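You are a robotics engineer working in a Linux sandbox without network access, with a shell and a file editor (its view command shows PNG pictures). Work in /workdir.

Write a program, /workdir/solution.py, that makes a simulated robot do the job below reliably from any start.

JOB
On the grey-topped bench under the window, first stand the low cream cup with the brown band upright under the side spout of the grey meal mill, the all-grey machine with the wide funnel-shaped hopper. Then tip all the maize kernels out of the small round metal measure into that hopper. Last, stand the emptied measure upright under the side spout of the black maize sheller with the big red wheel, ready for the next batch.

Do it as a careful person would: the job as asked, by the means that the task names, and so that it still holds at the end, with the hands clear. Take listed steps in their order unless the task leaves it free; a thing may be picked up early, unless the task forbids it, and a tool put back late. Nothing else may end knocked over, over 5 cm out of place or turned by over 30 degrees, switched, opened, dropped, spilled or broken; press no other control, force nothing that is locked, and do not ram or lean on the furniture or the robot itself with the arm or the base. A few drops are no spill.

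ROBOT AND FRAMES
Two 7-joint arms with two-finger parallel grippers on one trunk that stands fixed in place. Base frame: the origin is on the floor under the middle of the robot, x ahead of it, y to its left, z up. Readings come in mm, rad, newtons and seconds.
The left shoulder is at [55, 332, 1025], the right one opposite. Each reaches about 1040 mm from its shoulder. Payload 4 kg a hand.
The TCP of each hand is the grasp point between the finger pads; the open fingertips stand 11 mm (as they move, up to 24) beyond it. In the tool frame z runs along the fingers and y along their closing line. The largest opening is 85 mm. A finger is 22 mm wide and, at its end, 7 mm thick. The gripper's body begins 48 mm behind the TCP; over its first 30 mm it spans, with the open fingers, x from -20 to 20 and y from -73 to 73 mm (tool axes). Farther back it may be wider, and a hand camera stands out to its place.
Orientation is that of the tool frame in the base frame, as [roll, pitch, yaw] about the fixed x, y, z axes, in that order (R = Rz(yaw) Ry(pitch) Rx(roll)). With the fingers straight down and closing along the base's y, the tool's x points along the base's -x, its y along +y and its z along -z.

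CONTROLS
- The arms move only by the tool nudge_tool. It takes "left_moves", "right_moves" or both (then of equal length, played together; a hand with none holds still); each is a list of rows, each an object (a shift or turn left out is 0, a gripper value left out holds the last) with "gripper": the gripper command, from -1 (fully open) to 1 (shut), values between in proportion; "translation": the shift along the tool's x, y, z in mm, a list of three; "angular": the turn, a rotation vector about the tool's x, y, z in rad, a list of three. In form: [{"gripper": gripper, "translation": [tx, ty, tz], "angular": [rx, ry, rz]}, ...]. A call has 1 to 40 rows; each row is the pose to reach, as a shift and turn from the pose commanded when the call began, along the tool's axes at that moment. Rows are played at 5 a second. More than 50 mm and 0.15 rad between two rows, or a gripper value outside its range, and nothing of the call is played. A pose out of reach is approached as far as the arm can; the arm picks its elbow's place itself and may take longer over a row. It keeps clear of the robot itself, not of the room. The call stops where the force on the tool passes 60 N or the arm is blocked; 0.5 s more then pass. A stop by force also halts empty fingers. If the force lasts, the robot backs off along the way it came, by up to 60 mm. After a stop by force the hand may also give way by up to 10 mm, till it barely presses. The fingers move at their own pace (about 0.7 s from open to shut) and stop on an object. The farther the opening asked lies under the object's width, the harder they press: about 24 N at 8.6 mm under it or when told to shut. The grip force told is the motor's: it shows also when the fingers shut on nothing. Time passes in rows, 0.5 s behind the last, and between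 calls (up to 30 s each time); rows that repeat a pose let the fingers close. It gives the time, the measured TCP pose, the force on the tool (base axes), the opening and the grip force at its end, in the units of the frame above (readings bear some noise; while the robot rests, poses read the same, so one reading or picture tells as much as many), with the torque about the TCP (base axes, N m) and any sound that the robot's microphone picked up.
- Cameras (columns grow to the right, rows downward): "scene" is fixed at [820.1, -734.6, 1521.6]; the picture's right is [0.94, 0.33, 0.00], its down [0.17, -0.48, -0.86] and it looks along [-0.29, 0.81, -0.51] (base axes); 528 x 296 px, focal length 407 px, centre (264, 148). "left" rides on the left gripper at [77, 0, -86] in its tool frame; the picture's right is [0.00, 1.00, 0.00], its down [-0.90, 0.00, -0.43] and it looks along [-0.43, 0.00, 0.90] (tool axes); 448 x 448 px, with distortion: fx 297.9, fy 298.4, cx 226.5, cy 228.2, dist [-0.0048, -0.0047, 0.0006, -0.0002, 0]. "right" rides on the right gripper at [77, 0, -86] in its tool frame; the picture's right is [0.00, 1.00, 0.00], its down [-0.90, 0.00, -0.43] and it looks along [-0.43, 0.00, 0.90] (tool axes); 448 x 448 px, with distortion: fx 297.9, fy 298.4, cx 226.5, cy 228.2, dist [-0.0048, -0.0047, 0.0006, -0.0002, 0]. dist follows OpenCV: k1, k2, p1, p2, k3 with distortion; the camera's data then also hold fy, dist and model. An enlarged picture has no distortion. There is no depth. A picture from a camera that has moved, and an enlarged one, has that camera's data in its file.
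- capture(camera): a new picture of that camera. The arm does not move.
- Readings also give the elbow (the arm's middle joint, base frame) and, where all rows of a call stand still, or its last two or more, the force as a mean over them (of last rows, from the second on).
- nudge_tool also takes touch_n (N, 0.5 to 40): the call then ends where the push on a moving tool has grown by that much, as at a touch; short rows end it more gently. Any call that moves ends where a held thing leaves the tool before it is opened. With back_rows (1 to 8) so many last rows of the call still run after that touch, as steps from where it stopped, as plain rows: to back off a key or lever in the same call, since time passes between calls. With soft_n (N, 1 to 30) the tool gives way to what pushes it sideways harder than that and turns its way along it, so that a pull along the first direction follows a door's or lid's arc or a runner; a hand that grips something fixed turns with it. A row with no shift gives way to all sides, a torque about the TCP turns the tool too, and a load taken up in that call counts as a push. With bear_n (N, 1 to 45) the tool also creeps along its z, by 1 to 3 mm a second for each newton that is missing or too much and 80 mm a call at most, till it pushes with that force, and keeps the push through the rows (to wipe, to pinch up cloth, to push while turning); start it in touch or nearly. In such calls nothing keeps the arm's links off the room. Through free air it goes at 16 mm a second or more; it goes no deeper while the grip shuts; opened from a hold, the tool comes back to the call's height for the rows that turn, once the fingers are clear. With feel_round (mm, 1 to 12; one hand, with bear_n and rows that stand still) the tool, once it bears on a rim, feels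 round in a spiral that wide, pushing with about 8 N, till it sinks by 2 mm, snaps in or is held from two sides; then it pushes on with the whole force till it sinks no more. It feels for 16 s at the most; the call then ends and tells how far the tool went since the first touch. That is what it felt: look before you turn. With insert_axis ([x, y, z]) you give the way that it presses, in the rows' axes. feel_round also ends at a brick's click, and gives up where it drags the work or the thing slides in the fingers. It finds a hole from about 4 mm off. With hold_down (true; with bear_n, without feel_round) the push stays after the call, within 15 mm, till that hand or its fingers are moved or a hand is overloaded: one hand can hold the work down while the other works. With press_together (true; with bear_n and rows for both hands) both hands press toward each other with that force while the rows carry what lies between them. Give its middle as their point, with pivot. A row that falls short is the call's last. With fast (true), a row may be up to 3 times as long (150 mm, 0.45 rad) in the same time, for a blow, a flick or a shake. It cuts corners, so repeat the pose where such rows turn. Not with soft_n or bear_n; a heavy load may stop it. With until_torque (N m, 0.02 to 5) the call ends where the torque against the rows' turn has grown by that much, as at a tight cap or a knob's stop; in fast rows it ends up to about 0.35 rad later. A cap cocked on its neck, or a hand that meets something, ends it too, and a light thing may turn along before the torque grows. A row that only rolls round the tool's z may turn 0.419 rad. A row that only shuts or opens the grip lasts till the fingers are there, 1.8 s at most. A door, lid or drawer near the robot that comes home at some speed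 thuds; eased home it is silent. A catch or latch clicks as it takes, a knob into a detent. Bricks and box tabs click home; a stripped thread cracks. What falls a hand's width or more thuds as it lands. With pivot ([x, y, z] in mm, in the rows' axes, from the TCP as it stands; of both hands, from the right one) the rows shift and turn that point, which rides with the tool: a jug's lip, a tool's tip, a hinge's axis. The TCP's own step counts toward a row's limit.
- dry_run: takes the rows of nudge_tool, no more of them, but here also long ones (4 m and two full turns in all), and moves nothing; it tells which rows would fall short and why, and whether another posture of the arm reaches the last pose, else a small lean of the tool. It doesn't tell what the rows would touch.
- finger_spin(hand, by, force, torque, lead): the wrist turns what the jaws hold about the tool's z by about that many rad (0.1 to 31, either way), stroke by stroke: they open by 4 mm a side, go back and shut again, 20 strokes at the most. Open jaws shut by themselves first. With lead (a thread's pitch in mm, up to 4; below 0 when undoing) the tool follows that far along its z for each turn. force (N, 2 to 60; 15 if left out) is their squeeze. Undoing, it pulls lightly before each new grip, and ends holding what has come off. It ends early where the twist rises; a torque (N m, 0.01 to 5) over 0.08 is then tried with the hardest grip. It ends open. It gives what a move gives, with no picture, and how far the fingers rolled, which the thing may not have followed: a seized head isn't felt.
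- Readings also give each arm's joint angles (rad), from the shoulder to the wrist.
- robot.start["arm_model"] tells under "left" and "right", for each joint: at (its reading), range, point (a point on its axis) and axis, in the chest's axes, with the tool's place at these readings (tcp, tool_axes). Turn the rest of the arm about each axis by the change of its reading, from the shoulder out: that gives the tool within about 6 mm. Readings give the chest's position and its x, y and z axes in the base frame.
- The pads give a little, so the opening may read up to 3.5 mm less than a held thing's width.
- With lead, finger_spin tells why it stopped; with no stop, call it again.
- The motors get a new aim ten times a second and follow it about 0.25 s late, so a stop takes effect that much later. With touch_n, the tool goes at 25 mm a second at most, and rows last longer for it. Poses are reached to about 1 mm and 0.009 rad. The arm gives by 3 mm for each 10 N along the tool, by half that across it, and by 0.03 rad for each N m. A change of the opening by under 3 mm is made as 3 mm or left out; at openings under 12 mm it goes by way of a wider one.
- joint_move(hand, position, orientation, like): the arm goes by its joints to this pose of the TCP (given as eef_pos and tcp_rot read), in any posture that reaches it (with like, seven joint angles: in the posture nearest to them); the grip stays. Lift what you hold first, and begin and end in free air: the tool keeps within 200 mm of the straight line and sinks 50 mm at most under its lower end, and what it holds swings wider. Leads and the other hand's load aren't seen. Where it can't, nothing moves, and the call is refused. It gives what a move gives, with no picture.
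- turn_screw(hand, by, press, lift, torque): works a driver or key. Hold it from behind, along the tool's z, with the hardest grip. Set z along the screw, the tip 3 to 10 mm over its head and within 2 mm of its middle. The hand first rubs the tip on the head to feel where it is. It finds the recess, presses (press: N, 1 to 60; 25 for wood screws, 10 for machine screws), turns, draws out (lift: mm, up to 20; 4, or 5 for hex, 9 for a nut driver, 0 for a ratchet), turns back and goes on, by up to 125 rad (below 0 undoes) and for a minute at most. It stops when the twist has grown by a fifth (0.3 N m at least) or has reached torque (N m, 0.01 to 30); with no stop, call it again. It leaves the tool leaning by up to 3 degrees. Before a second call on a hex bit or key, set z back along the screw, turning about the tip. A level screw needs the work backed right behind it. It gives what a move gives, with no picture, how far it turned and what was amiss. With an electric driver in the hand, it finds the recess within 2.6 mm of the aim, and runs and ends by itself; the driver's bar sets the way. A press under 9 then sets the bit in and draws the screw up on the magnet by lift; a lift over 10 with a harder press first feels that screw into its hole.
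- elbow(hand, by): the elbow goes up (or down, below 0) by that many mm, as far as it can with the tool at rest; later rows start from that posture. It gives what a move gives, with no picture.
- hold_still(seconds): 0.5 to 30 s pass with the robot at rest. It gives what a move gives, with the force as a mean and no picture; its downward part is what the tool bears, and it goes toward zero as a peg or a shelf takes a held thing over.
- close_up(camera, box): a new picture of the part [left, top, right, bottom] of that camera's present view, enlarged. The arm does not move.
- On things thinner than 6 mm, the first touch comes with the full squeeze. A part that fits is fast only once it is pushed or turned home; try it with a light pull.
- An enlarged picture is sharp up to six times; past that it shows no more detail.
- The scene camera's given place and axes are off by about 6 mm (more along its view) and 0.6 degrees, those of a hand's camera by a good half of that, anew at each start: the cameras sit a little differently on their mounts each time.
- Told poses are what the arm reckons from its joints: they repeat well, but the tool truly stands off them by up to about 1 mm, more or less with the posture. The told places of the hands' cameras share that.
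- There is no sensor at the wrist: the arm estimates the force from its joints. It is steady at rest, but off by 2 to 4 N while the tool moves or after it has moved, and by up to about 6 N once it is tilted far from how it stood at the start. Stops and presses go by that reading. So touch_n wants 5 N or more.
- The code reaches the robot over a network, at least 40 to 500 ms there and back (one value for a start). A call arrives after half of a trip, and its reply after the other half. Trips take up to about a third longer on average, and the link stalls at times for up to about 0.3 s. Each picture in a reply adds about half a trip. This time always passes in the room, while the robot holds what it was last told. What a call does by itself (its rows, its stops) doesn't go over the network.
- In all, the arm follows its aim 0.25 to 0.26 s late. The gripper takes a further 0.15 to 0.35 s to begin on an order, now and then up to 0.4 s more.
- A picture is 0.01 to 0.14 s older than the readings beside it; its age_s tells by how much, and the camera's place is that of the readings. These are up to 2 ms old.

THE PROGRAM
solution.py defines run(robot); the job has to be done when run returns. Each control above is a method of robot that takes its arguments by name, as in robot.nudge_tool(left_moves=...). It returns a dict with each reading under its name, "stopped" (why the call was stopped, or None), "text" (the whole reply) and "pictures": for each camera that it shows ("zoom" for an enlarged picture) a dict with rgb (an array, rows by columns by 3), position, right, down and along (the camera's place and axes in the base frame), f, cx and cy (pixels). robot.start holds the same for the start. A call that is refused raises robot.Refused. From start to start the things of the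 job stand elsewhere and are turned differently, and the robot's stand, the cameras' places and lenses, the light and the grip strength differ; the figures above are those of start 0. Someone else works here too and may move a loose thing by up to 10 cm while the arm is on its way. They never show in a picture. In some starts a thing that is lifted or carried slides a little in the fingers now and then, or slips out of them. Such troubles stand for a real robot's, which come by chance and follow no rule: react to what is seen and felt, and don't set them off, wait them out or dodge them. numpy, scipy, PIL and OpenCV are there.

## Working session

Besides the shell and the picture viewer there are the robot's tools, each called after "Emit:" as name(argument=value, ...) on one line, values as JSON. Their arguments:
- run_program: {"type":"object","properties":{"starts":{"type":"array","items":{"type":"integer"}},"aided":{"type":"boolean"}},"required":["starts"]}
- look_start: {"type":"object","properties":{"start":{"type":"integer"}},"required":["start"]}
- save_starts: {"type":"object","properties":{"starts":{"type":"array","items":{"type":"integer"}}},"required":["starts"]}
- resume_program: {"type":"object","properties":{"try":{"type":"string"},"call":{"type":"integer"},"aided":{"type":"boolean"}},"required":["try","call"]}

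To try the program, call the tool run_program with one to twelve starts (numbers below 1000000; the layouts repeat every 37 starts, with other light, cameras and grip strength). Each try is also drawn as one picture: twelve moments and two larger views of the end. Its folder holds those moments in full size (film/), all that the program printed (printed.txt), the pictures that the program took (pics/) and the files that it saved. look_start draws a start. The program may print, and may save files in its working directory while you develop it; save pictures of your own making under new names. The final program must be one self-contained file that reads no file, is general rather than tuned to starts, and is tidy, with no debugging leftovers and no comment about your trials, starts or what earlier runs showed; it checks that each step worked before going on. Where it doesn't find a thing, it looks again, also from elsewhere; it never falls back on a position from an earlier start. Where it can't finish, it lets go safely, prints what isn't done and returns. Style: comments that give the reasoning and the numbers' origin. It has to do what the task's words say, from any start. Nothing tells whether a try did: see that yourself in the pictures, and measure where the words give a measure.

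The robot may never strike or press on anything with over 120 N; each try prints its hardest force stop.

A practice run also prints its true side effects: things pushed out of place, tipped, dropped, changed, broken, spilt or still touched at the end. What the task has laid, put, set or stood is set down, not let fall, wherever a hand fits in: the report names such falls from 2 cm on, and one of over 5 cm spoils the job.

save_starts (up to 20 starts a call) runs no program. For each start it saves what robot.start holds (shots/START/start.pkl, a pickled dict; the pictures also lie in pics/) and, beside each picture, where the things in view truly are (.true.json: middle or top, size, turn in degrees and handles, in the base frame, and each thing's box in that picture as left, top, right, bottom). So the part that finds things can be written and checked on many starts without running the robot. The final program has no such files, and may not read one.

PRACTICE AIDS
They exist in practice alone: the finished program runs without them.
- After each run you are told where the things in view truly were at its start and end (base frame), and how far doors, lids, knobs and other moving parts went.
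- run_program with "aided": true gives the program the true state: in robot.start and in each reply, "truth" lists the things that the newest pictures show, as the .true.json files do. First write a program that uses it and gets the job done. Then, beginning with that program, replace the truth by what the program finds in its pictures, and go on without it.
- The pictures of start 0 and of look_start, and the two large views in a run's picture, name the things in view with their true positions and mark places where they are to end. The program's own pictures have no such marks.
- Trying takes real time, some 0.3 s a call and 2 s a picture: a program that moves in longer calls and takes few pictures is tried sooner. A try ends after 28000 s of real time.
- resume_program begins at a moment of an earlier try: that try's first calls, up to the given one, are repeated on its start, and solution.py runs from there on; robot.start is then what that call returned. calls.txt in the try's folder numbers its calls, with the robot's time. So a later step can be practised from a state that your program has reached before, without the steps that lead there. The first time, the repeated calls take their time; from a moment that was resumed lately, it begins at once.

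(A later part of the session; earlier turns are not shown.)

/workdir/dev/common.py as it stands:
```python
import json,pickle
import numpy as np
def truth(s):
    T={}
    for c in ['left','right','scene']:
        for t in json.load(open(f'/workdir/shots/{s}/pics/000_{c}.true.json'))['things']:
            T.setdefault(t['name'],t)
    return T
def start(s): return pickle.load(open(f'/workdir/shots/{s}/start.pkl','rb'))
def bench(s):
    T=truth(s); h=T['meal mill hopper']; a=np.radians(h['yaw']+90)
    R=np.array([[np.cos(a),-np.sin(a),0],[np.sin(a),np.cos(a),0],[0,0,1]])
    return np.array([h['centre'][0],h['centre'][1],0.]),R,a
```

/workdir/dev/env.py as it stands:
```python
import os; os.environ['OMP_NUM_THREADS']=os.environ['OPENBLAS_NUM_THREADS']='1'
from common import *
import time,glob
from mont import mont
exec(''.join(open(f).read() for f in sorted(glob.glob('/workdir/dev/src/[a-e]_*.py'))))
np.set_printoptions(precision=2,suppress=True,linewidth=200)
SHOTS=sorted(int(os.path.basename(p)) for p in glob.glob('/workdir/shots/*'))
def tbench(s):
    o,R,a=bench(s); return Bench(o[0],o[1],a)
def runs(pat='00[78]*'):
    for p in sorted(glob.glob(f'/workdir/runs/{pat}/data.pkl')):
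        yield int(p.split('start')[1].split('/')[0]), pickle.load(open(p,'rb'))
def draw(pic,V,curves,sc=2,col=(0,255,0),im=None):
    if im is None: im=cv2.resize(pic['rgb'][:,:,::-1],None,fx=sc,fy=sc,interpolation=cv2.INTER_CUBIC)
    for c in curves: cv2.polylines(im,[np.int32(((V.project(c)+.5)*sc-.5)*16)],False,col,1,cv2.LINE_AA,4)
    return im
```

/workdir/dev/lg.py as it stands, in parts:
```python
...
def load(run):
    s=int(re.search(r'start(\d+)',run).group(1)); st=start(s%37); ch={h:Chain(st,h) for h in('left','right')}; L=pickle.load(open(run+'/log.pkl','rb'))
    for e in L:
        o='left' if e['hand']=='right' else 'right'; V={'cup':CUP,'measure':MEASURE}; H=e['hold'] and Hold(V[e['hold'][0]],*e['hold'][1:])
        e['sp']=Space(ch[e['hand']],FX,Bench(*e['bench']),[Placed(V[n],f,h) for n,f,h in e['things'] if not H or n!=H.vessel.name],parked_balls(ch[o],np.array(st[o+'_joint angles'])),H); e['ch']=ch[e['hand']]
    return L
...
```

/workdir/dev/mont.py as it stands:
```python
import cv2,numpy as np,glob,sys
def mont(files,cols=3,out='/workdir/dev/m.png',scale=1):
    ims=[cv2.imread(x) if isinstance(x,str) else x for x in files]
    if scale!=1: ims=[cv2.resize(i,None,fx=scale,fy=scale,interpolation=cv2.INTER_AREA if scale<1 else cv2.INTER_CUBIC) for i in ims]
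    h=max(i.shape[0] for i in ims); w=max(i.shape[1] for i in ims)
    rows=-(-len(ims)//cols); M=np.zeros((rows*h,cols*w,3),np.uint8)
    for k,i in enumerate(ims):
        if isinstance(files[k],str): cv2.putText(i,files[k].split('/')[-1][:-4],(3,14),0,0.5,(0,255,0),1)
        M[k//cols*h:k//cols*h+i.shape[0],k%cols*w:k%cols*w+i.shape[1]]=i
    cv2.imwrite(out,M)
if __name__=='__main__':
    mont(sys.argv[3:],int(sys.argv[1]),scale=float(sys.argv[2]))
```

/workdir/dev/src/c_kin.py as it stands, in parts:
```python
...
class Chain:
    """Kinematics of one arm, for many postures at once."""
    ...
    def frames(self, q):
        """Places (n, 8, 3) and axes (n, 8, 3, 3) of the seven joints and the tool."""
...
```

```bash
cd /workdir/dev; cat sim.py lg.py; cat q10.py; cat ../solution.py | tail -60; ls ../runs; nproc
```

```text
"""Offline stand-in: kinematics only, perception replaced by the truth. usage: sim.py [-v] [-m] [-s] starts"""
import os; os.environ['OMP_NUM_THREADS']=os.environ['OPENBLAS_NUM_THREADS']='1'
from common import *
import sys,io,contextlib,re,time,traceback
from scipy.spatial.transform import Rotation
from multiprocessing import Pool
SRC=open('/workdir/solution.py').read()
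class Fake:
    class Refused(Exception): pass
    def __init__(s,n,ns,mover,slip,seed):
        s.start=start(n%37); T=truth(n%37); s.ns=ns; s.rng=np.random.default_rng(seed); o,R,a=bench(n%37); s.B=ns['Bench'](o[0],o[1],a)
        s.ch={h:ns['Chain'](s.start,h) for h in('left','right')}; s.q={h:np.array(s.start[h+'_joint angles']) for h in s.ch}; s.w={h:85 for h in s.ch}; s.held=None; s.t=0
        c=T['cider cup']; a=np.radians(c['yaw']); s.foot={'cup':np.array(c['centre'][:2]+[800])-12*np.array([np.cos(a),np.sin(a),0]),'measure':np.array(T['maize measure']['centre'][:2]+[800.])}
        s.handle=a; s.full=True; s.mover=s.rng.choice(['cup','measure']) if mover else None; s.slip=slip; s.fx=ns['Fixtures'](); s.top={}
    def reply(s):
        r=dict(stopped=None,text='',pictures={},time=s.t)
        if s.held:
            h,n,off,up,hd=s.held; p,R=s.ch[h].pose(s.q[h]); s.foot[n]=p+R@off; s.top[n]=max(s.top.get(n,0),round(s.foot[n][2]-800))
            if n=='cup': s.handle=np.arctan2(*(R@hd)[1::-1])
            if n=='measure' and (R@up)[2]<-.4: s.full=False
            if s.slip and s.rng.random()<.25 and 12<s.foot[n][2]-800<60 and s.fx.distance(s.B.from_base(s.foot[n]*(1,1,0)+(0,0,830)))>50:
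                s.slip=False; s.held=None; s.w[h]=0; s.foot[n][2]=800; print('SLIP',n,s.B.from_base(s.foot[n]).round())
        for h in s.ch:
            p,R=s.ch[h].pose(s.q[h]); r.update({h+'_eef_pos':p,h+'_tcp_rot':Rotation.from_matrix(R).as_euler('xyz'),h+'_joint angles':s.q[h],h+'_grip_width':s.w[h]})
            if s.mover and np.linalg.norm(p-s.foot[s.mover])<200 and not s.held:
                n=s.mover; s.mover=None; o='cup' if n=='measure' else 'measure'
                for _ in range(99):
                    a=s.rng.uniform(0,6.3); f=s.foot[n]+s.rng.uniform(40,100)*np.array([np.cos(a),np.sin(a),0])
                    if np.linalg.norm(f-s.foot[o])>120 and s.fx.distance(s.B.from_base(f+(0,0,30)))>55 and (n=='measure' or s.fx.distance(s.B.from_base(f+s.ns['handle_middle'](np.array(s.handle))))>20): s.foot[n]=f; print('MOVED',n,s.B.from_base(f).round()); break
        return r
    def capture(s,camera):
        if camera=='scene': return dict(pictures={camera:s.start['pictures']['scene']})
        p,R=s.ch[camera].pose(s.q[camera]); A=R@s.ns['CAMERA_AXES']
        return dict(pictures={camera:dict(s.start['pictures'][camera],position=p+R@s.ns['CAMERA_PLACE'],right=A[:,0],down=A[:,1],along=A[:,2])})
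    def hold_still(s,seconds): s.t+=seconds; return s.reply()
    def joint_move(s,hand,position,orientation,like): s.t+=1+np.abs(s.q[hand]-like).max()*3; s.q[hand]=np.array(like); return s.reply()
    def nudge_tool(s,**k):
        h='left' if 'left_moves' in k else 'right'; rows=k[h+'_moves']; assert len(rows)<=40; row=rows[-1]; p,R=s.ch[h].pose(s.q[h]); s.t+=2; d=R@row.get('translation',[0,0,0]); stop=None
        if s.held and d[2]<-.1 and s.foot[s.held[1]][2]+d[2]<799: d*=(799-s.foot[s.held[1]][2])/d[2]; stop='touch'
        s.q[h]=s.ch[h].solve(s.q[h],p+d,R@Rotation.from_rotvec(row.get('angular',[0,0,0])).as_matrix())[0][0]
        if 'gripper' in row:
            s.w[h]=(1-row['gripper'])*42.5
            if s.held and s.w[h]>9: assert s.foot[s.held[1]][2]<812; s.foot[s.held[1]][2]=800; s.held=None
            if row['gripper']>.95:
                n=min(s.foot,key=lambda n:np.linalg.norm(p-s.foot[n]))
                if s.held or (np.linalg.norm((p-s.foot[n])[:2])<80 and p[2]<885):
                    s.w[h]=8; s.held=s.held or (h,n,R.T@(s.foot[n]-p),R[2],R.T@[np.cos(s.handle),np.sin(s.handle),0])
        return dict(s.reply(),stopped=stop)
def one(a):
    n,opt=a; ns={'__name__':'__main__'}; exec(SRC,ns); f=Fake(n,ns,'-m' in opt,'-s' in opt,n)
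    def find_vessel(view,v,places,*a):
        foot=f.foot[v.name]; seen=view.at(view.clear,foot+ns['rim_of'](v)).mean()
        return (0.85*min(1,seen/.5),foot.copy()) if np.linalg.norm(places-foot,axis=-1).min()<5 and seen>.2 else (0,None)
    ns.update(find_vessel=find_vessel,rough_bench=lambda v:(f.B,3),fine_bench=lambda v,b:(f.B,np.zeros(6),.7),find_shift=lambda *a:(np.zeros(3),Rotation.identity(),.7),
      shows_kernels=lambda v,m,r:f.full if r<50 else not f.full,handle_signs=lambda v,foot:np.cos(ns['HANDLE_WAYS']-f.handle)*v.at(v.clear,(foot+ns['handle_middle'](np.array(f.handle)))[None])[0])
    b=io.StringIO(); t=time.time(); err=''
    with contextlib.redirect_stdout(b):
        try: ns['run'](f)
        except Exception as e: err='CRASH '+traceback.format_exc()[-700:]
    o=b.getvalue(); ok='job is done' in o and not f.full
    if '-v' in opt: return f'{n} {err}\n{o}'
    return f"{n} {'' if ok else 'FAIL'}{err} cpu{time.time()-t:.0f} T{f.t:.0f} z{list(f.top.values())} "+'; '.join(re.sub(r'^ *\d+ choose |lean |to \[0, (-118|250)\] |val |\d+s$|[a-z]{3}(?= (left|right))|eft|ight','',l).strip()[:60] for l in o.split('\n') if re.search('choose|Setback|MOVED|SLIP|Not done',l))
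if __name__=='__main__':
    opt=[a for a in sys.argv[1:] if a[0]=='-']; S=[int(a) for a in sys.argv[1:] if a[0]!='-'] or range(37)
    for l in Pool(2).imap(one,[(n,opt) for n in S]): print(l,flush=True)
from env import *
from p5 import FX
import sys,re
def load(run):
    s=int(re.search(r'start(\d+)',run).group(1)); st=start(s%37); ch={h:Chain(st,h) for h in('left','right')}; L=pickle.load(open(run+'/log.pkl','rb'))
    for e in L:
        o='left' if e['hand']=='right' else 'right'; V={'cup':CUP,'measure':MEASURE}; H=e['hold'] and Hold(V[e['hold'][0]],*e['hold'][1:])
        e['sp']=Space(ch[e['hand']],FX,Bench(*e['bench']),[Placed(V[n],f,h) for n,f,h in e['things'] if not H or n!=H.vessel.name],parked_balls(ch[o],np.array(st[o+'_joint angles'])),H); e['ch']=ch[e['hand']]
    return L
if __name__=='__main__':
  for run in sys.argv[1:]:
    print(run)
    for e in load(run):
        dev=np.abs(e['q1']-e['q']).max(); dur=e['t1']-e['t']; exp=1+np.abs(e['q']-e['q0']).max()/.32
        g=e['sp'].gap(np.linspace(e['q0'],e['q1'],12))
        if 'err' in e or dev>.12 or g.min()<4 or dur>exp+1.5 and np.abs(e['q']-e['q0']).max()>.75:
            print(f"t{e['t']:.0f} {e['hand'][0]} {e['hold'] and e['hold'][0]} dur {dur:.1f}/{exp:.1f} dev {dev:.2f} gap {g[0]:.0f}/{g.min():.0f}/{g[-1]:.0f} slack {e['ch'].slack(e['q']):.2f} {e.get('err','')[:25]}")
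            if dev>.12 and 'slipped' not in e.get('err',''): print('     ',e['q0'],'\n     ',e['q'],'\n     ',e['q1'] if 'no way' not in e.get('err','') else '')
from env import *
L=pickle.load(open('../runs/018_start20/log.pkl','rb')); ch=Chain(start(20),'right'); rows=[]
L+=[(np.array([1.36,.44,1.18,.71,-.47,1.65,1.59]),np.array([1.24,0.73,1.26,0.75,0.22,1.13,1.77]),None,0),(np.array([.49,.4,-.31,1.77,-1.55,-.17,1.58]),np.array([0.81,0.27,0.39,1.69,-1.06,0.46,1.16]),None,0),(np.array([.49,.4,-.31,1.77,-1.55,-.17,1.58]),np.array([.65,.14,.21,1.9,-1.13,.34,1.28]),None,0)]
for k,(q0,q,q1,_) in enumerate(L):
    bad=q1 is None or np.abs(q1-q).max()>.25; line=np.linspace(q0,q,21); P,F=ch.frames(line); p=P[:,7]; d=p[-1]-p[0]
    t=(p-p[0])@d/(d@d); perp=np.linalg.norm(p-p[0]-t[:,None]*d,axis=1).max()
    qc=q0[None]
    for i in range(1,21): qc,ok=ch.solve(qc,p[i],F[i,7],3)
    r=[*(P[-1,[3,5,7],2]-P[0,[3,5,7],2]),perp,t.min()*100,t.max()*100,np.abs(qc[0]-q).max()*100,np.linalg.norm(q-q0)*100,np.abs(q-q0).argmax(),np.abs(q-q0).max()*100,0 if q1 is None else np.abs(q1-q).max()*100]
    rows.append(r+[bad])
    if bad: print(k,np.round(r).astype(int))
A=np.array(rows); G=A[A[:,-1]==0]; print(np.percentile(G,[0,2,10,50,90,98,100],axis=0).round())
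print(np.histogram(G[:,-2],[0,2,4,6,8,10,13,16,20,25])[0])
        for thing in self.loose:
            vessel = thing.vessel
            middle = thing.foot + UP * vessel.height / 2
            gaps = np.minimum(gaps, solid_distance(points, 'z', middle, (vessel.radius + 3, vessel.height / 2)))
            if thing.handle is not None:
                middle = thing.foot + handle_middle(thing.handle)
                gaps = np.minimum(gaps, np.linalg.norm(points - middle, axis=-1) - HANDLE_RADIUS)
        # The robot itself: the plate that bears the arms, the post on it, both arms' feet, the other arm.
        moving = points[:, 3:]
        own = np.minimum(solid_distance(moving, 'box', (45, 0, 700), (128, 462, 42)),
                         solid_distance(moving, 'z', (-45, 0, 1400), (35, 700)))
        own = np.minimum(own, solid_distance(np.abs(moving), 'z', (60, 330, 900), (65, 190)))
        squares = ((moving ** 2).sum(-1)[..., None] + (self.other_arm[:, :3] ** 2).sum(-1)
                   - 2 * moving @ self.other_arm[:, :3].T)
        own = np.minimum(own, (np.sqrt(np.maximum(squares, 0)) - self.other_arm[:, 3]).min(-1))
        upper_arm = np.linalg.norm(points[:, 12:] - points[:, 2, None], axis=-1) - 90
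        own[:, 9:] = np.minimum(own[:, 9:], upper_arm)
        gaps[:, 3:] = np.minimum(gaps[:, 3:], own)
        return (gaps - radius).min(1)


def parked_balls(chain, q):
    """A few generous balls (x, y, z, radius) over an arm at rest, its hand and camera included."""
    P, F = chain.frames(q)
    links = [(*(P[0, int(k)] + F[0, int(k)] @ (x, y, z)), r + 10) for k, x, y, z, r in ARM_BALLS[:13]]
    hand = [(*(P[0, 7] + F[0, 7] @ (x, 0, z)), r) for x, z, r in ((15, -180, 95), (20, -100, 100), (0, -30, 85))]
    return np.array(links + hand)


def pinch(vessel, lean, side):
    """The hold with one finger inside the rim and one outside.

    Both vessels are too wide to be taken across. The fingers point along the vessel's x, `lean` away
    from straight down with the camera on top, and close across the wall on its +y or -y `side`.
    """
    rot = turn(0, -side * vessel.flare) @ turn(1, -lean) @ np.diag([1.0, -1, -1])
    # The shut fingertip is 24 mm beyond the TCP and 22 mm wide. Its lower corner goes 24 mm under the
    # rim, which gives the pads a long lever against the vessel's weight; less with a flat hand, whose
    # pads would otherwise span too much of the curved wall. What they span is centred on the pinch.
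    depth = np.interp(lean, np.radians([45, 65]), [24, 17])
    corner = np.array([-11.0, 0, 24])
    behind, ahead = depth * np.tan(lean), 22 * np.cos(lean)
    on_wall = turn(0, -side * vessel.flare) @ ((behind - ahead) / 2, 0, -depth)
    pos = on_wall + (0, side * (vessel.radius - 2), vessel.height) - rot @ corner
    return Hold(vessel, -rot.T @ pos, rot.T)

import pickle
def run(robot):
    st=robot.start; T={t['name']:t for t in st['truth']}; h=T['meal mill hopper']; B=Bench(*h['centre'][:2],np.radians(h['yaw']+90)); fx=Fixtures()
    ch=Chain(st,'right'); sp=Space(ch,fx,B,[],parked_balls(Chain(st,'left'),np.array(st['left_joint angles']))); q0=np.array(st['right_joint angles']); L=[]
    while len(L)<500:
        q=q0+RANDOM.uniform(-1,1,7)*RANDOM.uniform(.2,.7)
        line=np.linspace(q0,q,10); p,R=ch.pose(q)
        if ch.slack(q)<.2 or q[3]<.4 or sp.gap(line).min()<min(50,sp.gap(q0)[0]-1) or p[2]<1000 or p[2]>1500 or p[0]<100 or R[2,2]>.3: continue
        try:
            r=robot.joint_move(hand='right',position=p.tolist(),orientation=Rotation.from_matrix(R).as_euler('xyz').tolist(),like=q.tolist())
            q1=np.array(r['right_joint angles']); L.append((q0,q,q1,r['stopped'])); q0=q1
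        except robot.Refused as e: L.append((q0,q,None,str(e)))
        pickle.dump(L,open('log.pkl','wb'))
    print(sum(l[2] is None for l in L),sum(l[2] is not None and np.abs(l[2]-l[1]).max()>.25 for l in L),set(l[3] for l in L))
002_start1
004_start0
004_start4
005_start0
006_start0
007_start2
008_start13
008_start2
008_start23
008_start27
008_start29
008_start3
008_start5
008_start8
009_start3
011_start0
011_start13
011_start20
011_start23
011_start27
011_start3
012_start13
012_start2
013_start0
013_start10
013_start11
013_start3
013_start4
013_start6
013_start7
013_start9
014_start0
014_start20
014_start23
014_start24
014_start29
014_start6
014_start7
014_start8
015_start20
015_start24
016_start24
017_start20
018_start20
2
```

```bash
cd /workdir/dev; cat env.py; cat p5.py | head -20; python3 q10.py; cat q9.py
```

```text
import os; os.environ['OMP_NUM_THREADS']=os.environ['OPENBLAS_NUM_THREADS']='1'
from common import *
import time,glob
from mont import mont
exec(''.join(open(f).read() for f in sorted(glob.glob('/workdir/dev/src/[a-e]_*.py'))))
np.set_printoptions(precision=2,suppress=True,linewidth=200)
SHOTS=sorted(int(os.path.basename(p)) for p in glob.glob('/workdir/shots/*'))
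def tbench(s):
    o,R,a=bench(s); return Bench(o[0],o[1],a)
def runs(pat='00[78]*'):
    for p in sorted(glob.glob(f'/workdir/runs/{pat}/data.pkl')):
        yield int(p.split('start')[1].split('/')[0]), pickle.load(open(p,'rb'))
def draw(pic,V,curves,sc=2,col=(0,255,0),im=None):
    if im is None: im=cv2.resize(pic['rgb'][:,:,::-1],None,fx=sc,fy=sc,interpolation=cv2.INTER_CUBIC)
    for c in curves: cv2.polylines(im,[np.int32(((V.project(c)+.5)*sc-.5)*16)],False,col,1,cv2.LINE_AA,4)
    return im
from env import *
FX=Fixtures()
def fingers(V,opening):
    poly=np.array([(-0.02,.07),(.11,.07),(.18,.29),(.44,.31),(.8,.6),(.8,1),(-.02,1)])+(opening/238-0.02,opening/1400)
    for s in (1,-1): cv2.fillPoly(V.clear,[np.int32(poly*(s,1)*V.focal+V.centre)],0)
def machines(V,B):
    h,w=V.clear.shape; rows,cols=np.mgrid[0:h:4,0:w:4]+1.5
    rays=np.dstack([(np.dstack([cols,rows])-V.centre)/V.focal,np.ones_like(rows)])@V.axes.T
    reach=(np.arange(880,1150,8)-V.eye[2])/np.minimum(rays[...,2:],-1e-3)
    d=FX.distance(B.from_base(V.eye+rays[:,:,None]*reach[...,None]))
    V.clear*=cv2.resize(np.float32(((d>0)|(reach<0)).all(-1)),(w,h))
def tr(T,v):
    if v is CUP:
        c=T.get('cider cup'); 
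        if c is None: return None
        a=np.radians(c['yaw']); return np.array(c['centre'][:2]+[800])-12*heading(a)
    c=T.get('maize measure'); return None if c is None else np.array(c['centre'][:2]+[800.])
if __name__=='__main__':
  for s,d in runs():
    B=tbench(s); T={}
12 [-148 -111  181   53    0  100   14   96    1   61    0]
16 [ -85 -234 -123   29    0  100   13  102    6   51    0]
59 [-93 -58  -1  65   0 100  46 124   2  65 195]
66 [-71  -6  51   3   0 100   8  40   6  22  69]
223 [-67 -26  33  12   0 100   6  58   3  42   0]
235 [-118 -119  -13   13    0  100   13   61    1   39    0]
254 [  4  74  78  19   0 100  15  86   4  52   0]
352 [-66 -10  -5  16   0 100  45  79   2  49  44]
379 [-117  -50  -24    4    0  100   30   83    1   43  230]
389 [-132  -40   69   29    0  100    2   84    3   67    0]
408 [-85 -90  -5  10   0 100  11  77   6  40   0]
455 [-116 -207 -100   43    0  100    7   93    4   52    0]
482 [-83  -2 107  15   0 100  12  52   2  30  39]
500 [ -69 -125   53   27    0  100   22   94    4   69    0]
501 [ 17  74  71  23   0 100 164 120   2  70   0]
502 [ 28  58  56  16   0 100 153  95   2  52   0]
[[-149. -272. -458.    0.   -7.  100.    0.   20.    0.   13.    0.    0.]
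 [ -92. -227. -270.    1.    0.  100.    0.   24.    0.   16.    0.    0.]
 [ -57. -113. -163.    2.    0.  100.    2.   33.    0.   20.    1.    0.]
 [  -0.    0.    3.   10.    0.  100.   12.   53.    3.   32.    3.    0.]
 [  54.  119.  165.   34.    0.  100.   28.   93.    6.   54.    9.    0.]
 [ 103.  189.  245.   71.    0.  100.   48.  110.    6.   63.   16.    0.]
 [ 171.  298.  407.   97.    0.  100.  128.  137.    6.   68.   23.    0.]]
[140 150  69  65  28  16   8   6   5]
from env import *
L=pickle.load(open('../runs/018_start20/log.pkl','rb')); ch=Chain(start(20),'right'); rows=[]
L+=[(np.array([1.36,.44,1.18,.71,-.47,1.65,1.59]),np.array([1.24,0.73,1.26,0.75,0.22,1.13,1.77]),None,0),(np.array([.49,.4,-.31,1.77,-1.55,-.17,1.58]),np.array([0.81,0.27,0.39,1.69,-1.06,0.46,1.16]),None,0),(np.array([.49,.4,-.31,1.77,-1.55,-.17,1.58]),np.array([.65,.14,.21,1.9,-1.13,.34,1.28]),None,0)]
for k,(q0,q,q1,_) in enumerate(L):
    bad=q1 is None or np.abs(q1-q).max()>.25; line=np.linspace(q0,q,21); P,F=ch.frames(line); p=P[:,7]
    ax=ch.axes(F); J=np.concatenate([np.cross(ax,P[:,7:]-P[:,:7])/300,ax],2); U,S,Vt=np.linalg.svd(J)
    r=[min(p[0,2],p[-1,2])-p[:,2].min(),np.linalg.norm(p-np.linspace(p[0],p[-1],21),axis=1).max(),S[:,5].min()*100,S[-1,5]*100,np.abs(U[:,:,6]@(q-q0)).mean()*100,np.linalg.norm(p[-1]-p[0]),*p[-1],np.abs(q-q0).max()*100]
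    rows.append(r+[bad])
    if bad: print(k,q0,q,'-' if q1 is None else np.abs(q1-q).max().round(2),np.round(r).astype(int))
A=np.array(rows); print(np.percentile(A[A[:,-1]==0],[0,2,10,50,90,98,100],axis=0).round())
```

```bash
cd /workdir/dev; cat > q11.py <<'E'
from env import *
L=pickle.load(open('../runs/018_start20/log.pkl','rb')); ch=Chain(start(20),'right'); rows=[]
for k,(q0,q,q1,_) in enumerate(L):
    bad=q1 is None or np.abs(q1-q).max()>.25; P,F=ch.frames(np.array([q0,q,q if q1 is None else q1]))
    if P[1,3,2]-P[0,3,2]<-55 or bad: rows.append([bad,k,P[1,3,2]-P[0,3,2],*P[1,3],P[2,3,2]-P[1,3,2],P[1,5,2],P[1,7,2],P[0,7,2],-1 if q1 is None else np.abs(q1-q).max()*100])
rows.sort(key=lambda r:r[5])
for r in rows: print(' '.join(f'{x:5.0f}' for x in r))
E
python3 q11.py
```

```text
    1   389  -132   387  -589  1079     0  1003  1084  1015    -1
    0    72   -88   372   -89  1173    11  1151  1052  1056     9
    0   363  -123   385  -550  1178     3  1082  1049  1234     2
    1    66   -71   430  -212  1188    82  1202  1282  1231    69
    0   187  -101    64  -713  1200     1  1133  1004  1068     2
    0    60  -149   436  -348  1214     1  1117  1039  1426     1
    0   401   -60   413  -205  1217     1  1272  1161  1033     1
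    0   291   -73   207  -662  1237     0  1170  1067  1234     4
    0    82  -144   -29  -682  1238     4  1192  1153  1418     3
    0   118  -109    22  -691  1238    -3  1344  1207  1120     2
    1   482   -83   -91  -658  1242    98  1283  1325  1217    39
    0   212   -92   270  -621  1245     4  1279  1024  1264     4
    0    84   -69   -44  -670  1251   -10  1111  1051  1098    10
    1   235  -118   327  -564  1251     0  1402  1487  1500    -1
    0   381  -138   341  -534  1263    -1  1202  1074  1398     4
    0   239  -134   396  -402  1268     4  1318  1228  1479     4
    0   489   -86   363  -171  1271    19  1251  1098  1090     7
    1   408   -85   321  -550  1271     0  1329  1329  1333    -1
    0   400   -71   375  -209  1276     1  1280  1033  1154     1
    1    12  -148   361  -177  1276     0  1245  1298  1117    -1
    0   258   -68   391  -384  1279    -1  1333  1185  1224     4
    1   379  -117   269   -68  1280   147  1476  1470  1495   230
    1    59   -93    74  -664  1281    81  1343  1427  1427   195
    0   359   -71   391  -362  1283     2  1209  1145  1216     1
    0   447   -68   -91  -621  1288     0  1190  1092  1190     2
    0    38   -56   -77  -628  1289     1  1328  1369  1312     7
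    0    20   -92   189   -31  1291     1  1257  1224  1167     1
    0   227   -93   291  -558  1293     7  1385  1105  1017     6
    0   421   -86   -29  -642  1294     2  1285  1224  1312     5
    0    70   -73   344  -184  1299     9  1210  1050  1051    11
    0   362   -71   327  -506  1299     2  1258  1234  1441     3
    0   413   -66   301  -532  1305    -1  1222  1045  1279     1
    1   455  -116   -47  -623  1308     0  1238  1279  1378    -1
    0   180   -94   112  -637  1308     0  1196  1191  1230     1
    0   290   -62    82  -639  1310     0  1319  1235  1344     2
    0   269   -92   152  -620  1316     1  1381  1076  1351     1
    0   193   -94   156  -615  1320     4  1345  1059  1280     5
    0   220   -77   339  -425  1325     0  1297  1163  1173     1
    0    99   -61   352  -348  1328     1  1107  1158  1226     2
    0   211   -60   262  -535  1332     5  1485  1265  1255     6
    0   250   -76   338  -262  1334    -0  1309  1150  1328     2
    0   480   -81    -5  -607  1336     2  1341  1322  1357     3
    0   204   -76   343  -358  1336     6  1354  1052  1057     6
    1   223   -67   316  -435  1342     0  1439  1376  1343    -1
    0   419   -87   163  -583  1345    -0  1344  1271  1487     3
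    0   488   -80   269  -155  1346    11  1261  1089  1279     6
    0   280   -64   194  -566  1347     1  1238  1029  1254     1
    0   467   -76   241  -131  1349     1  1284  1156  1166     2
    0     6   -87   262  -159  1352     6  1146  1037  1066     6
    0   126   -63     7  -590  1352    -0  1369  1349  1213     0
    0   358   -55   323  -338  1353     1  1267  1216  1216     2
    0   217   -81   315  -393  1354    -0  1361  1154  1450     1
    1    16   -85   322  -314  1354     0  1290  1365  1487    -1
    0   305   -82   193  -551  1357     0  1191  1170  1437     2
    0    56   -80   -60  -558  1358    -1  1309  1248  1118     1
    1   352   -66   307  -402  1358    25  1164  1226  1231    44
    0    92   -77   314  -322  1361    13  1449  1286  1249     7
    0    33   -68  -117  -510  1362    -0  1349  1324  1338     1
    0   452   -72   -41  -556  1365     4  1388  1366  1327     7
    0   215   -63   169  -551  1366    -1  1368  1078  1406     2
    0   289   -73    80  -568  1372     0  1345  1343  1405     7
    0   441   -59     8  -546  1383     8  1343  1225  1434     5
    0   156   -59  -124  -217  1386     6  1357  1171  1356     4
    1   254     4    21  -377  1441     0  1568  1286  1209    -1
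```

```bash
cd /workdir/runs; for r in 014_start24 015_start24 015_start20 014_start20 014_start23 014_start29; do echo == $r; cut -c1-130 $r/printed.txt; done | head -170
```

```text
== 014_start24
  33 survey left [649.3 -49.3   0. ] [-1.1  1.5  3.8] {'cup': ([317, 188], 86), 'measure': ([123, 250], None)} []
  33 choose cup left lean 49 to [170, 60] val 45 18s
  70   hold [2 1 3] 
  84 placed {'cup': ([173, 60], 41), 'measure': ([123, 250], None)} []
  84 choose cup right lean 57 to [0, -118] val 43 10s
 134 survey right [ 6.508e+02 -4.840e+01 -2.000e-01] [ 0.8 -2.  -0.2] {'cup': ([171, 60], 42), 'measure': ([120, 249], None)} []
 161     w 9.3 > 7.1 z 18
 161   hold [-11   4   9] 
Setback: stopped (right hand): the force on the tool passed its limit at 60 N (the readings are from after the stop); the commande
 191   hold [-11   4   9] unseen
 199 placed {'cup': ([0, -115], -2), 'measure': ([120, 249], None)} []
 199 choose measure right lean 63 to [0, 250] val 42 8s
 225     w 10.5 > 9.3 z 18
 236     w 9.3 > 8.1 z 332
 288 placed {'cup': ([0, -115], -2), 'measure': ([2, 251], None)} []
 299 search {'cup': ([1, -115], -17), 'measure': ([1, 253], None)} []
The job is done.
== 015_start24
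  33 survey left {'measure': ([122, 250], None), 'cup': ([317, 188], 87)} []
  33 choose cup left lean 49 to [170, 60] val 45 34s
  83   hold [2 0 3] 
  90   hold [2 2 0] 
  99 placed {'measure': ([122, 250], None), 'cup': ([174, 60], 42)} []
  99 choose cup right lean 49 to [0, -118] val 36 32s
 165 survey right {'measure': ([120, 250], None), 'cup': ([173, 61], 42)} []
 208 placed {'measure': ([120, 250], None), 'cup': ([-2, -118], 7)} []
 208 choose measure right lean 63 to [0, 250] val 42 6s
 232     w 9.6 > 8.7 z 18
 236     w 8.7 > 0.0 z 59
Setback: the measure has slipped out of the fingers.
 246 search {'measure': ([162, 268], None), 'cup': ([-2, -118], 7)} []
 246 choose measure right lean 56 to [0, 250] val 55 6s
 266     w 9.3 > 8.7 z 19
Setback: it found no way there; nothing moved.
Setback: it found no way there; nothing moved.
 292 placed {'measure': ([41, 190], None), 'cup': ([-2, -118], 7)} []
 292 choose measure right lean 63 to [0, 250] val 62 7s
 312   hold [-12   6   5] 
 314     w 9.3 > 0.0 z 6
Setback: the measure has slipped out of the fingers.
 322 search {'measure': ([43, 185], None), 'cup': ([-2, -118], 7)} []
 322 choose measure right lean 63 to [0, 250] val 62 8s
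 350     w 9.3 > 8.1 z 206
 355     w 8.1 > 6.8 z 320
 357   hold [-2  1  4] 
 370     w 6.5 > 3.1 z 346
 387   hold [ 9  0 19] 
 400   hold [ 8 -1 24] 
 408 placed {'measure': ([19, 251], None), 'cup': ([-2, -118], 7)} []
 408 choose measure right lean 70 to [0, 250] val 34 1s
 420     w 9.3 > 5.3 z 17
 420   hold [0 0 0] unseen
 422   hold [ 1 -1  8] 
 430 placed {'measure': ([5, 251], None), 'cup': ([-2, -118], 7)} []
 442 search {'measure': ([5, 251], None), 'cup': ([1, -119], 0)} ['measure']
 456 search {'measure': ([6, 252], None), 'cup': ([1, -119], 0)} []
The job is done.
== 015_start20
  31 survey left {'measure': ([76, 166], None), 'cup': ([363, 122], -179)} []
  31 choose cup right lean 70 to [0, -118] val 1 2s
  87 survey right {'measure': ([74, 166], None), 'cup': ([360, 119], 179)} []
Setback: the arm took another posture than the planned one.
  99 search {'measure': ([74, 166], None), 'cup': ([356, 124], 179)} ['measure']
 106 search {'measure': ([73, 170], None), 'cup': ([356, 124], 179)} []
 106 choose cup right lean 70 to [0, -118] val 17 7s
 134     w 9.6 > 8.4 z 17
 134   hold [ 1 -1  5] 
 150     w 8.4 > 3.3 z 73
 153   hold [-1 -1 10] 
 161 placed {'measure': ([73, 170], None), 'cup': ([4, -118], 169)} []
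 161 choose measure right lean 70 to [0, 250] val 64 9s
 194     w 9.9 > 6.0 z 19
 194   hold [ 4 -2 12] 
 205     w 6.0 > 4.8 z 423
 210   hold [5 0 7] 
 244     w 4.5 > 3.9 z 313
 253   hold [ 4 -2  9] 
 261 placed {'measure': ([3, 254], None), 'cup': ([4, -118], 169)} []
 273 search {'measure': ([3, 254], None), 'cup': ([4, -118], 152)} ['measure']
 283 search {'measure': ([2, 253], None), 'cup': ([4, -118], 152)} []
The job is done.
== 014_start20
  30 survey left [ 647.5 -150.6  359.6] [ 1.2 -0.8  1.2] {'measure': ([76, 167], None), 'cup': ([361, 123], -179)} []
  30 choose measure right lean 48 to [170, -70] val 54 61s
 109 survey right [ 649.2 -150.   359.9] [-1.4  0.3  4.2] {'measure': ([75, 166], None), 'cup': ([360, 121], -179)} []
Setback: it found no way there; nothing moved.
Setback: it found no way there; nothing moved.
Setback: it found no way there; nothing moved.
 186 placed {'measure': ([168, -71], None), 'cup': ([360, 121], -179)} []
 186 choose cup right lean 70 to [0, -118] val 9 7s
 217     w 9.6 > 8.4 z 17
 217   hold [-1 -1  7] 
 232     w 8.4 > 3.9 z 241
 239   hold [-1  0 12] 
 247 placed {'measure': ([168, -71], None), 'cup': ([5, -119], 170)} []
 247 choose measure right lean 56 to [0, 250] val 62 5s
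 279     w 9.3 > 6.0 z 242
 283   hold [-1  0  5] 
 311     w 6.0 > 4.8 z 306
 311   hold [ 0 -2 10] 
 327   hold [-3  0 15] 
 334 placed {'measure': ([1, 255], None), 'cup': ([5, -119], 170)} []
 346 search {'measure': ([1, 255], None), 'cup': ([4, -119], 153)} ['measure']
 355 search {'measure': ([2, 252], None), 'cup': ([4, -119], 153)} []
The job is done.
== 014_start23
  26 survey left [ 699.7 -199.6  359.9] [-1.2 -0.8 10.7] {'cup': ([305, 130], 75), 'measure': ([129, 201], None)} []
  26 choose cup right lean 57 to [235, 60] val 30 14s
  72 survey right [ 700.6 -199.2  360. ] [0.8 3.7 3.2] {'cup': ([304, 129], 74), 'measure': ([129, 201], None)} []
  91   hold [ 3 -1  0] 
  98     w 9.1 > 7.6 z 154
 105     w 7.6 > 6.1 z 44
 106   hold [-1  1  7] 
 113 placed {'cup': ([235, 64], 129), 'measure': ([129, 201], None)} []
 113 choose cup right lean 57 to [0, -118] val 32 4s
 132   hold [-1 -2  4] 
 158 placed {'cup': ([-4, -120], 154), 'measure': ([129, 201], None)} []
 158 choose measure right lean 70 to [0, 250] val 60 5s
 182     w 12.7 > 8.4 z 18
 182   hold [4 1 7] 
 211     w 8.4 > 7.6 z 336
 227     w 7.6 > 6.5 z 18
 227   hold [ 6 -1 14] 
 234 placed {'cup': ([-4, -120], 154), 'measure': ([6, 257], None)} []
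 243 search {'cup': ([-4, -118], 137), 'measure': ([6, 257], None)} ['measure']
 252 search {'cup': ([-4, -118], 137), 'measure': ([4, 256], None)} []
The job is done.
== 014_start29
  29 survey left [ 6.988e+02 -9.820e+01 -4.000e-01] [ 1.3 -0.1 -3.5] {'measure': ([111, 166], None), 'cup': ([280, 128], -2)} []
  29 choose measure right lean 35 to [170, -5] val 49 34s
 104 survey right [ 6.967e+02 -9.820e+01 -4.000e-01] [-1.7  3.8  0.1] {'measure': ([113, 167], None), 'cup': ([282, 128], -2)} []
 122   hold [-2 -4 -1] 
 128     w 8.0 > 7.2 z 289
 134     w 7.2 > 6.4 z 18
 134   hold [ 0 -4  2] 
 140 placed {'measure': ([174, -5], None), 'cup': ([282, 128], -2)} []
 140 choose cup left lean 57 to [0, -118] val 37 14s
 188     w 7.6 > 5.6 z 212
 201   hold [-3  0  0] 
 207 placed {'measure': ([174, -5], None), 'cup': ([1, -116], 7)} []
 207 choose measure right lean 56 to [0, 250] val 63 5s
 245   hold [ 0 -4  0] 
 247     w 9.2 > 0.0 z 61
Setback: the measure has slipped out of the fingers.
 253 search {'measure': ([203, -26], None), 'cup': ([1, -116], 7)} []
 253 choose measure right lean 56 to [0, 250] val 69 6s
 283     w 8.8 > 8.0 z 339
 298   hold [ 5 -4  2] 
 301     w 7.6 > 6.4 z 312
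 307     w 6.4 > 5.2 z 29
 308   hold [ 1 -6  2] 
 314 placed {'measure': ([-1, 253], None), 'cup': ([1, -116], 7)} []
 323 search {'measure': ([1, 254], None), 'cup': ([0, -115], 15)} []
The job is done.
```

```bash
cd /workdir/runs/015_start20; ls . pics film | head -60; cat /workdir/dev/mont.py; cd /workdir/dev; python3 mont.py 5 0.6 $(ls ../runs/015_start20/pics/*right.png | tail -10)
```

```text
.:
calls.txt
film
film.png
log.pkl
pics
printed.txt
solution.py

film:
00_0s.png
01_14s.png
02_36s.png
03_54s.png
04_72s.png
05_94s.png
06_115s.png
07_143s.png
08_174s.png
09_210s.png
10_250s.png
11_293s.png

pics:
000_left.json
000_left.png
000_right.json
000_right.png
000_scene.json
000_scene.png
001_scene.json
001_scene.png
009_left.json
009_left.png
018_left.json
018_left.png
041_right.json
041_right.png
049_right.json
049_right.png
055_right.json
055_right.png
061_right.json
061_right.png
068_right.json
068_right.png
074_right.json
074_right.png
083_right.json
083_right.png
089_right.json
089_right.png
098_right.json
098_right.png
103_right.json
103_right.png
111_right.json
111_right.png
131_right.json
131_right.png
import cv2,numpy as np,glob,sys
def mont(files,cols=3,out='/workdir/dev/m.png',scale=1):
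    ims=[cv2.imread(x) if isinstance(x,str) else x for x in files]
    if scale!=1: ims=[cv2.resize(i,None,fx=scale,fy=scale,interpolation=cv2.INTER_AREA if scale<1 else cv2.INTER_CUBIC) for i in ims]
    h=max(i.shape[0] for i in ims); w=max(i.shape[1] for i in ims)
    rows=-(-len(ims)//cols); M=np.zeros((rows*h,cols*w,3),np.uint8)
    for k,i in enumerate(ims):
        if isinstance(files[k],str): cv2.putText(i,files[k].split('/')[-1][:-4],(3,14),0,0.5,(0,255,0),1)
        M[k//cols*h:k//cols*h+i.shape[0],k%cols*w:k%cols*w+i.shape[1]]=i
    cv2.imwrite(out,M)
if __name__=='__main__':
    mont(sys.argv[3:],int(sys.argv[1]),scale=float(sys.argv[2]))
```

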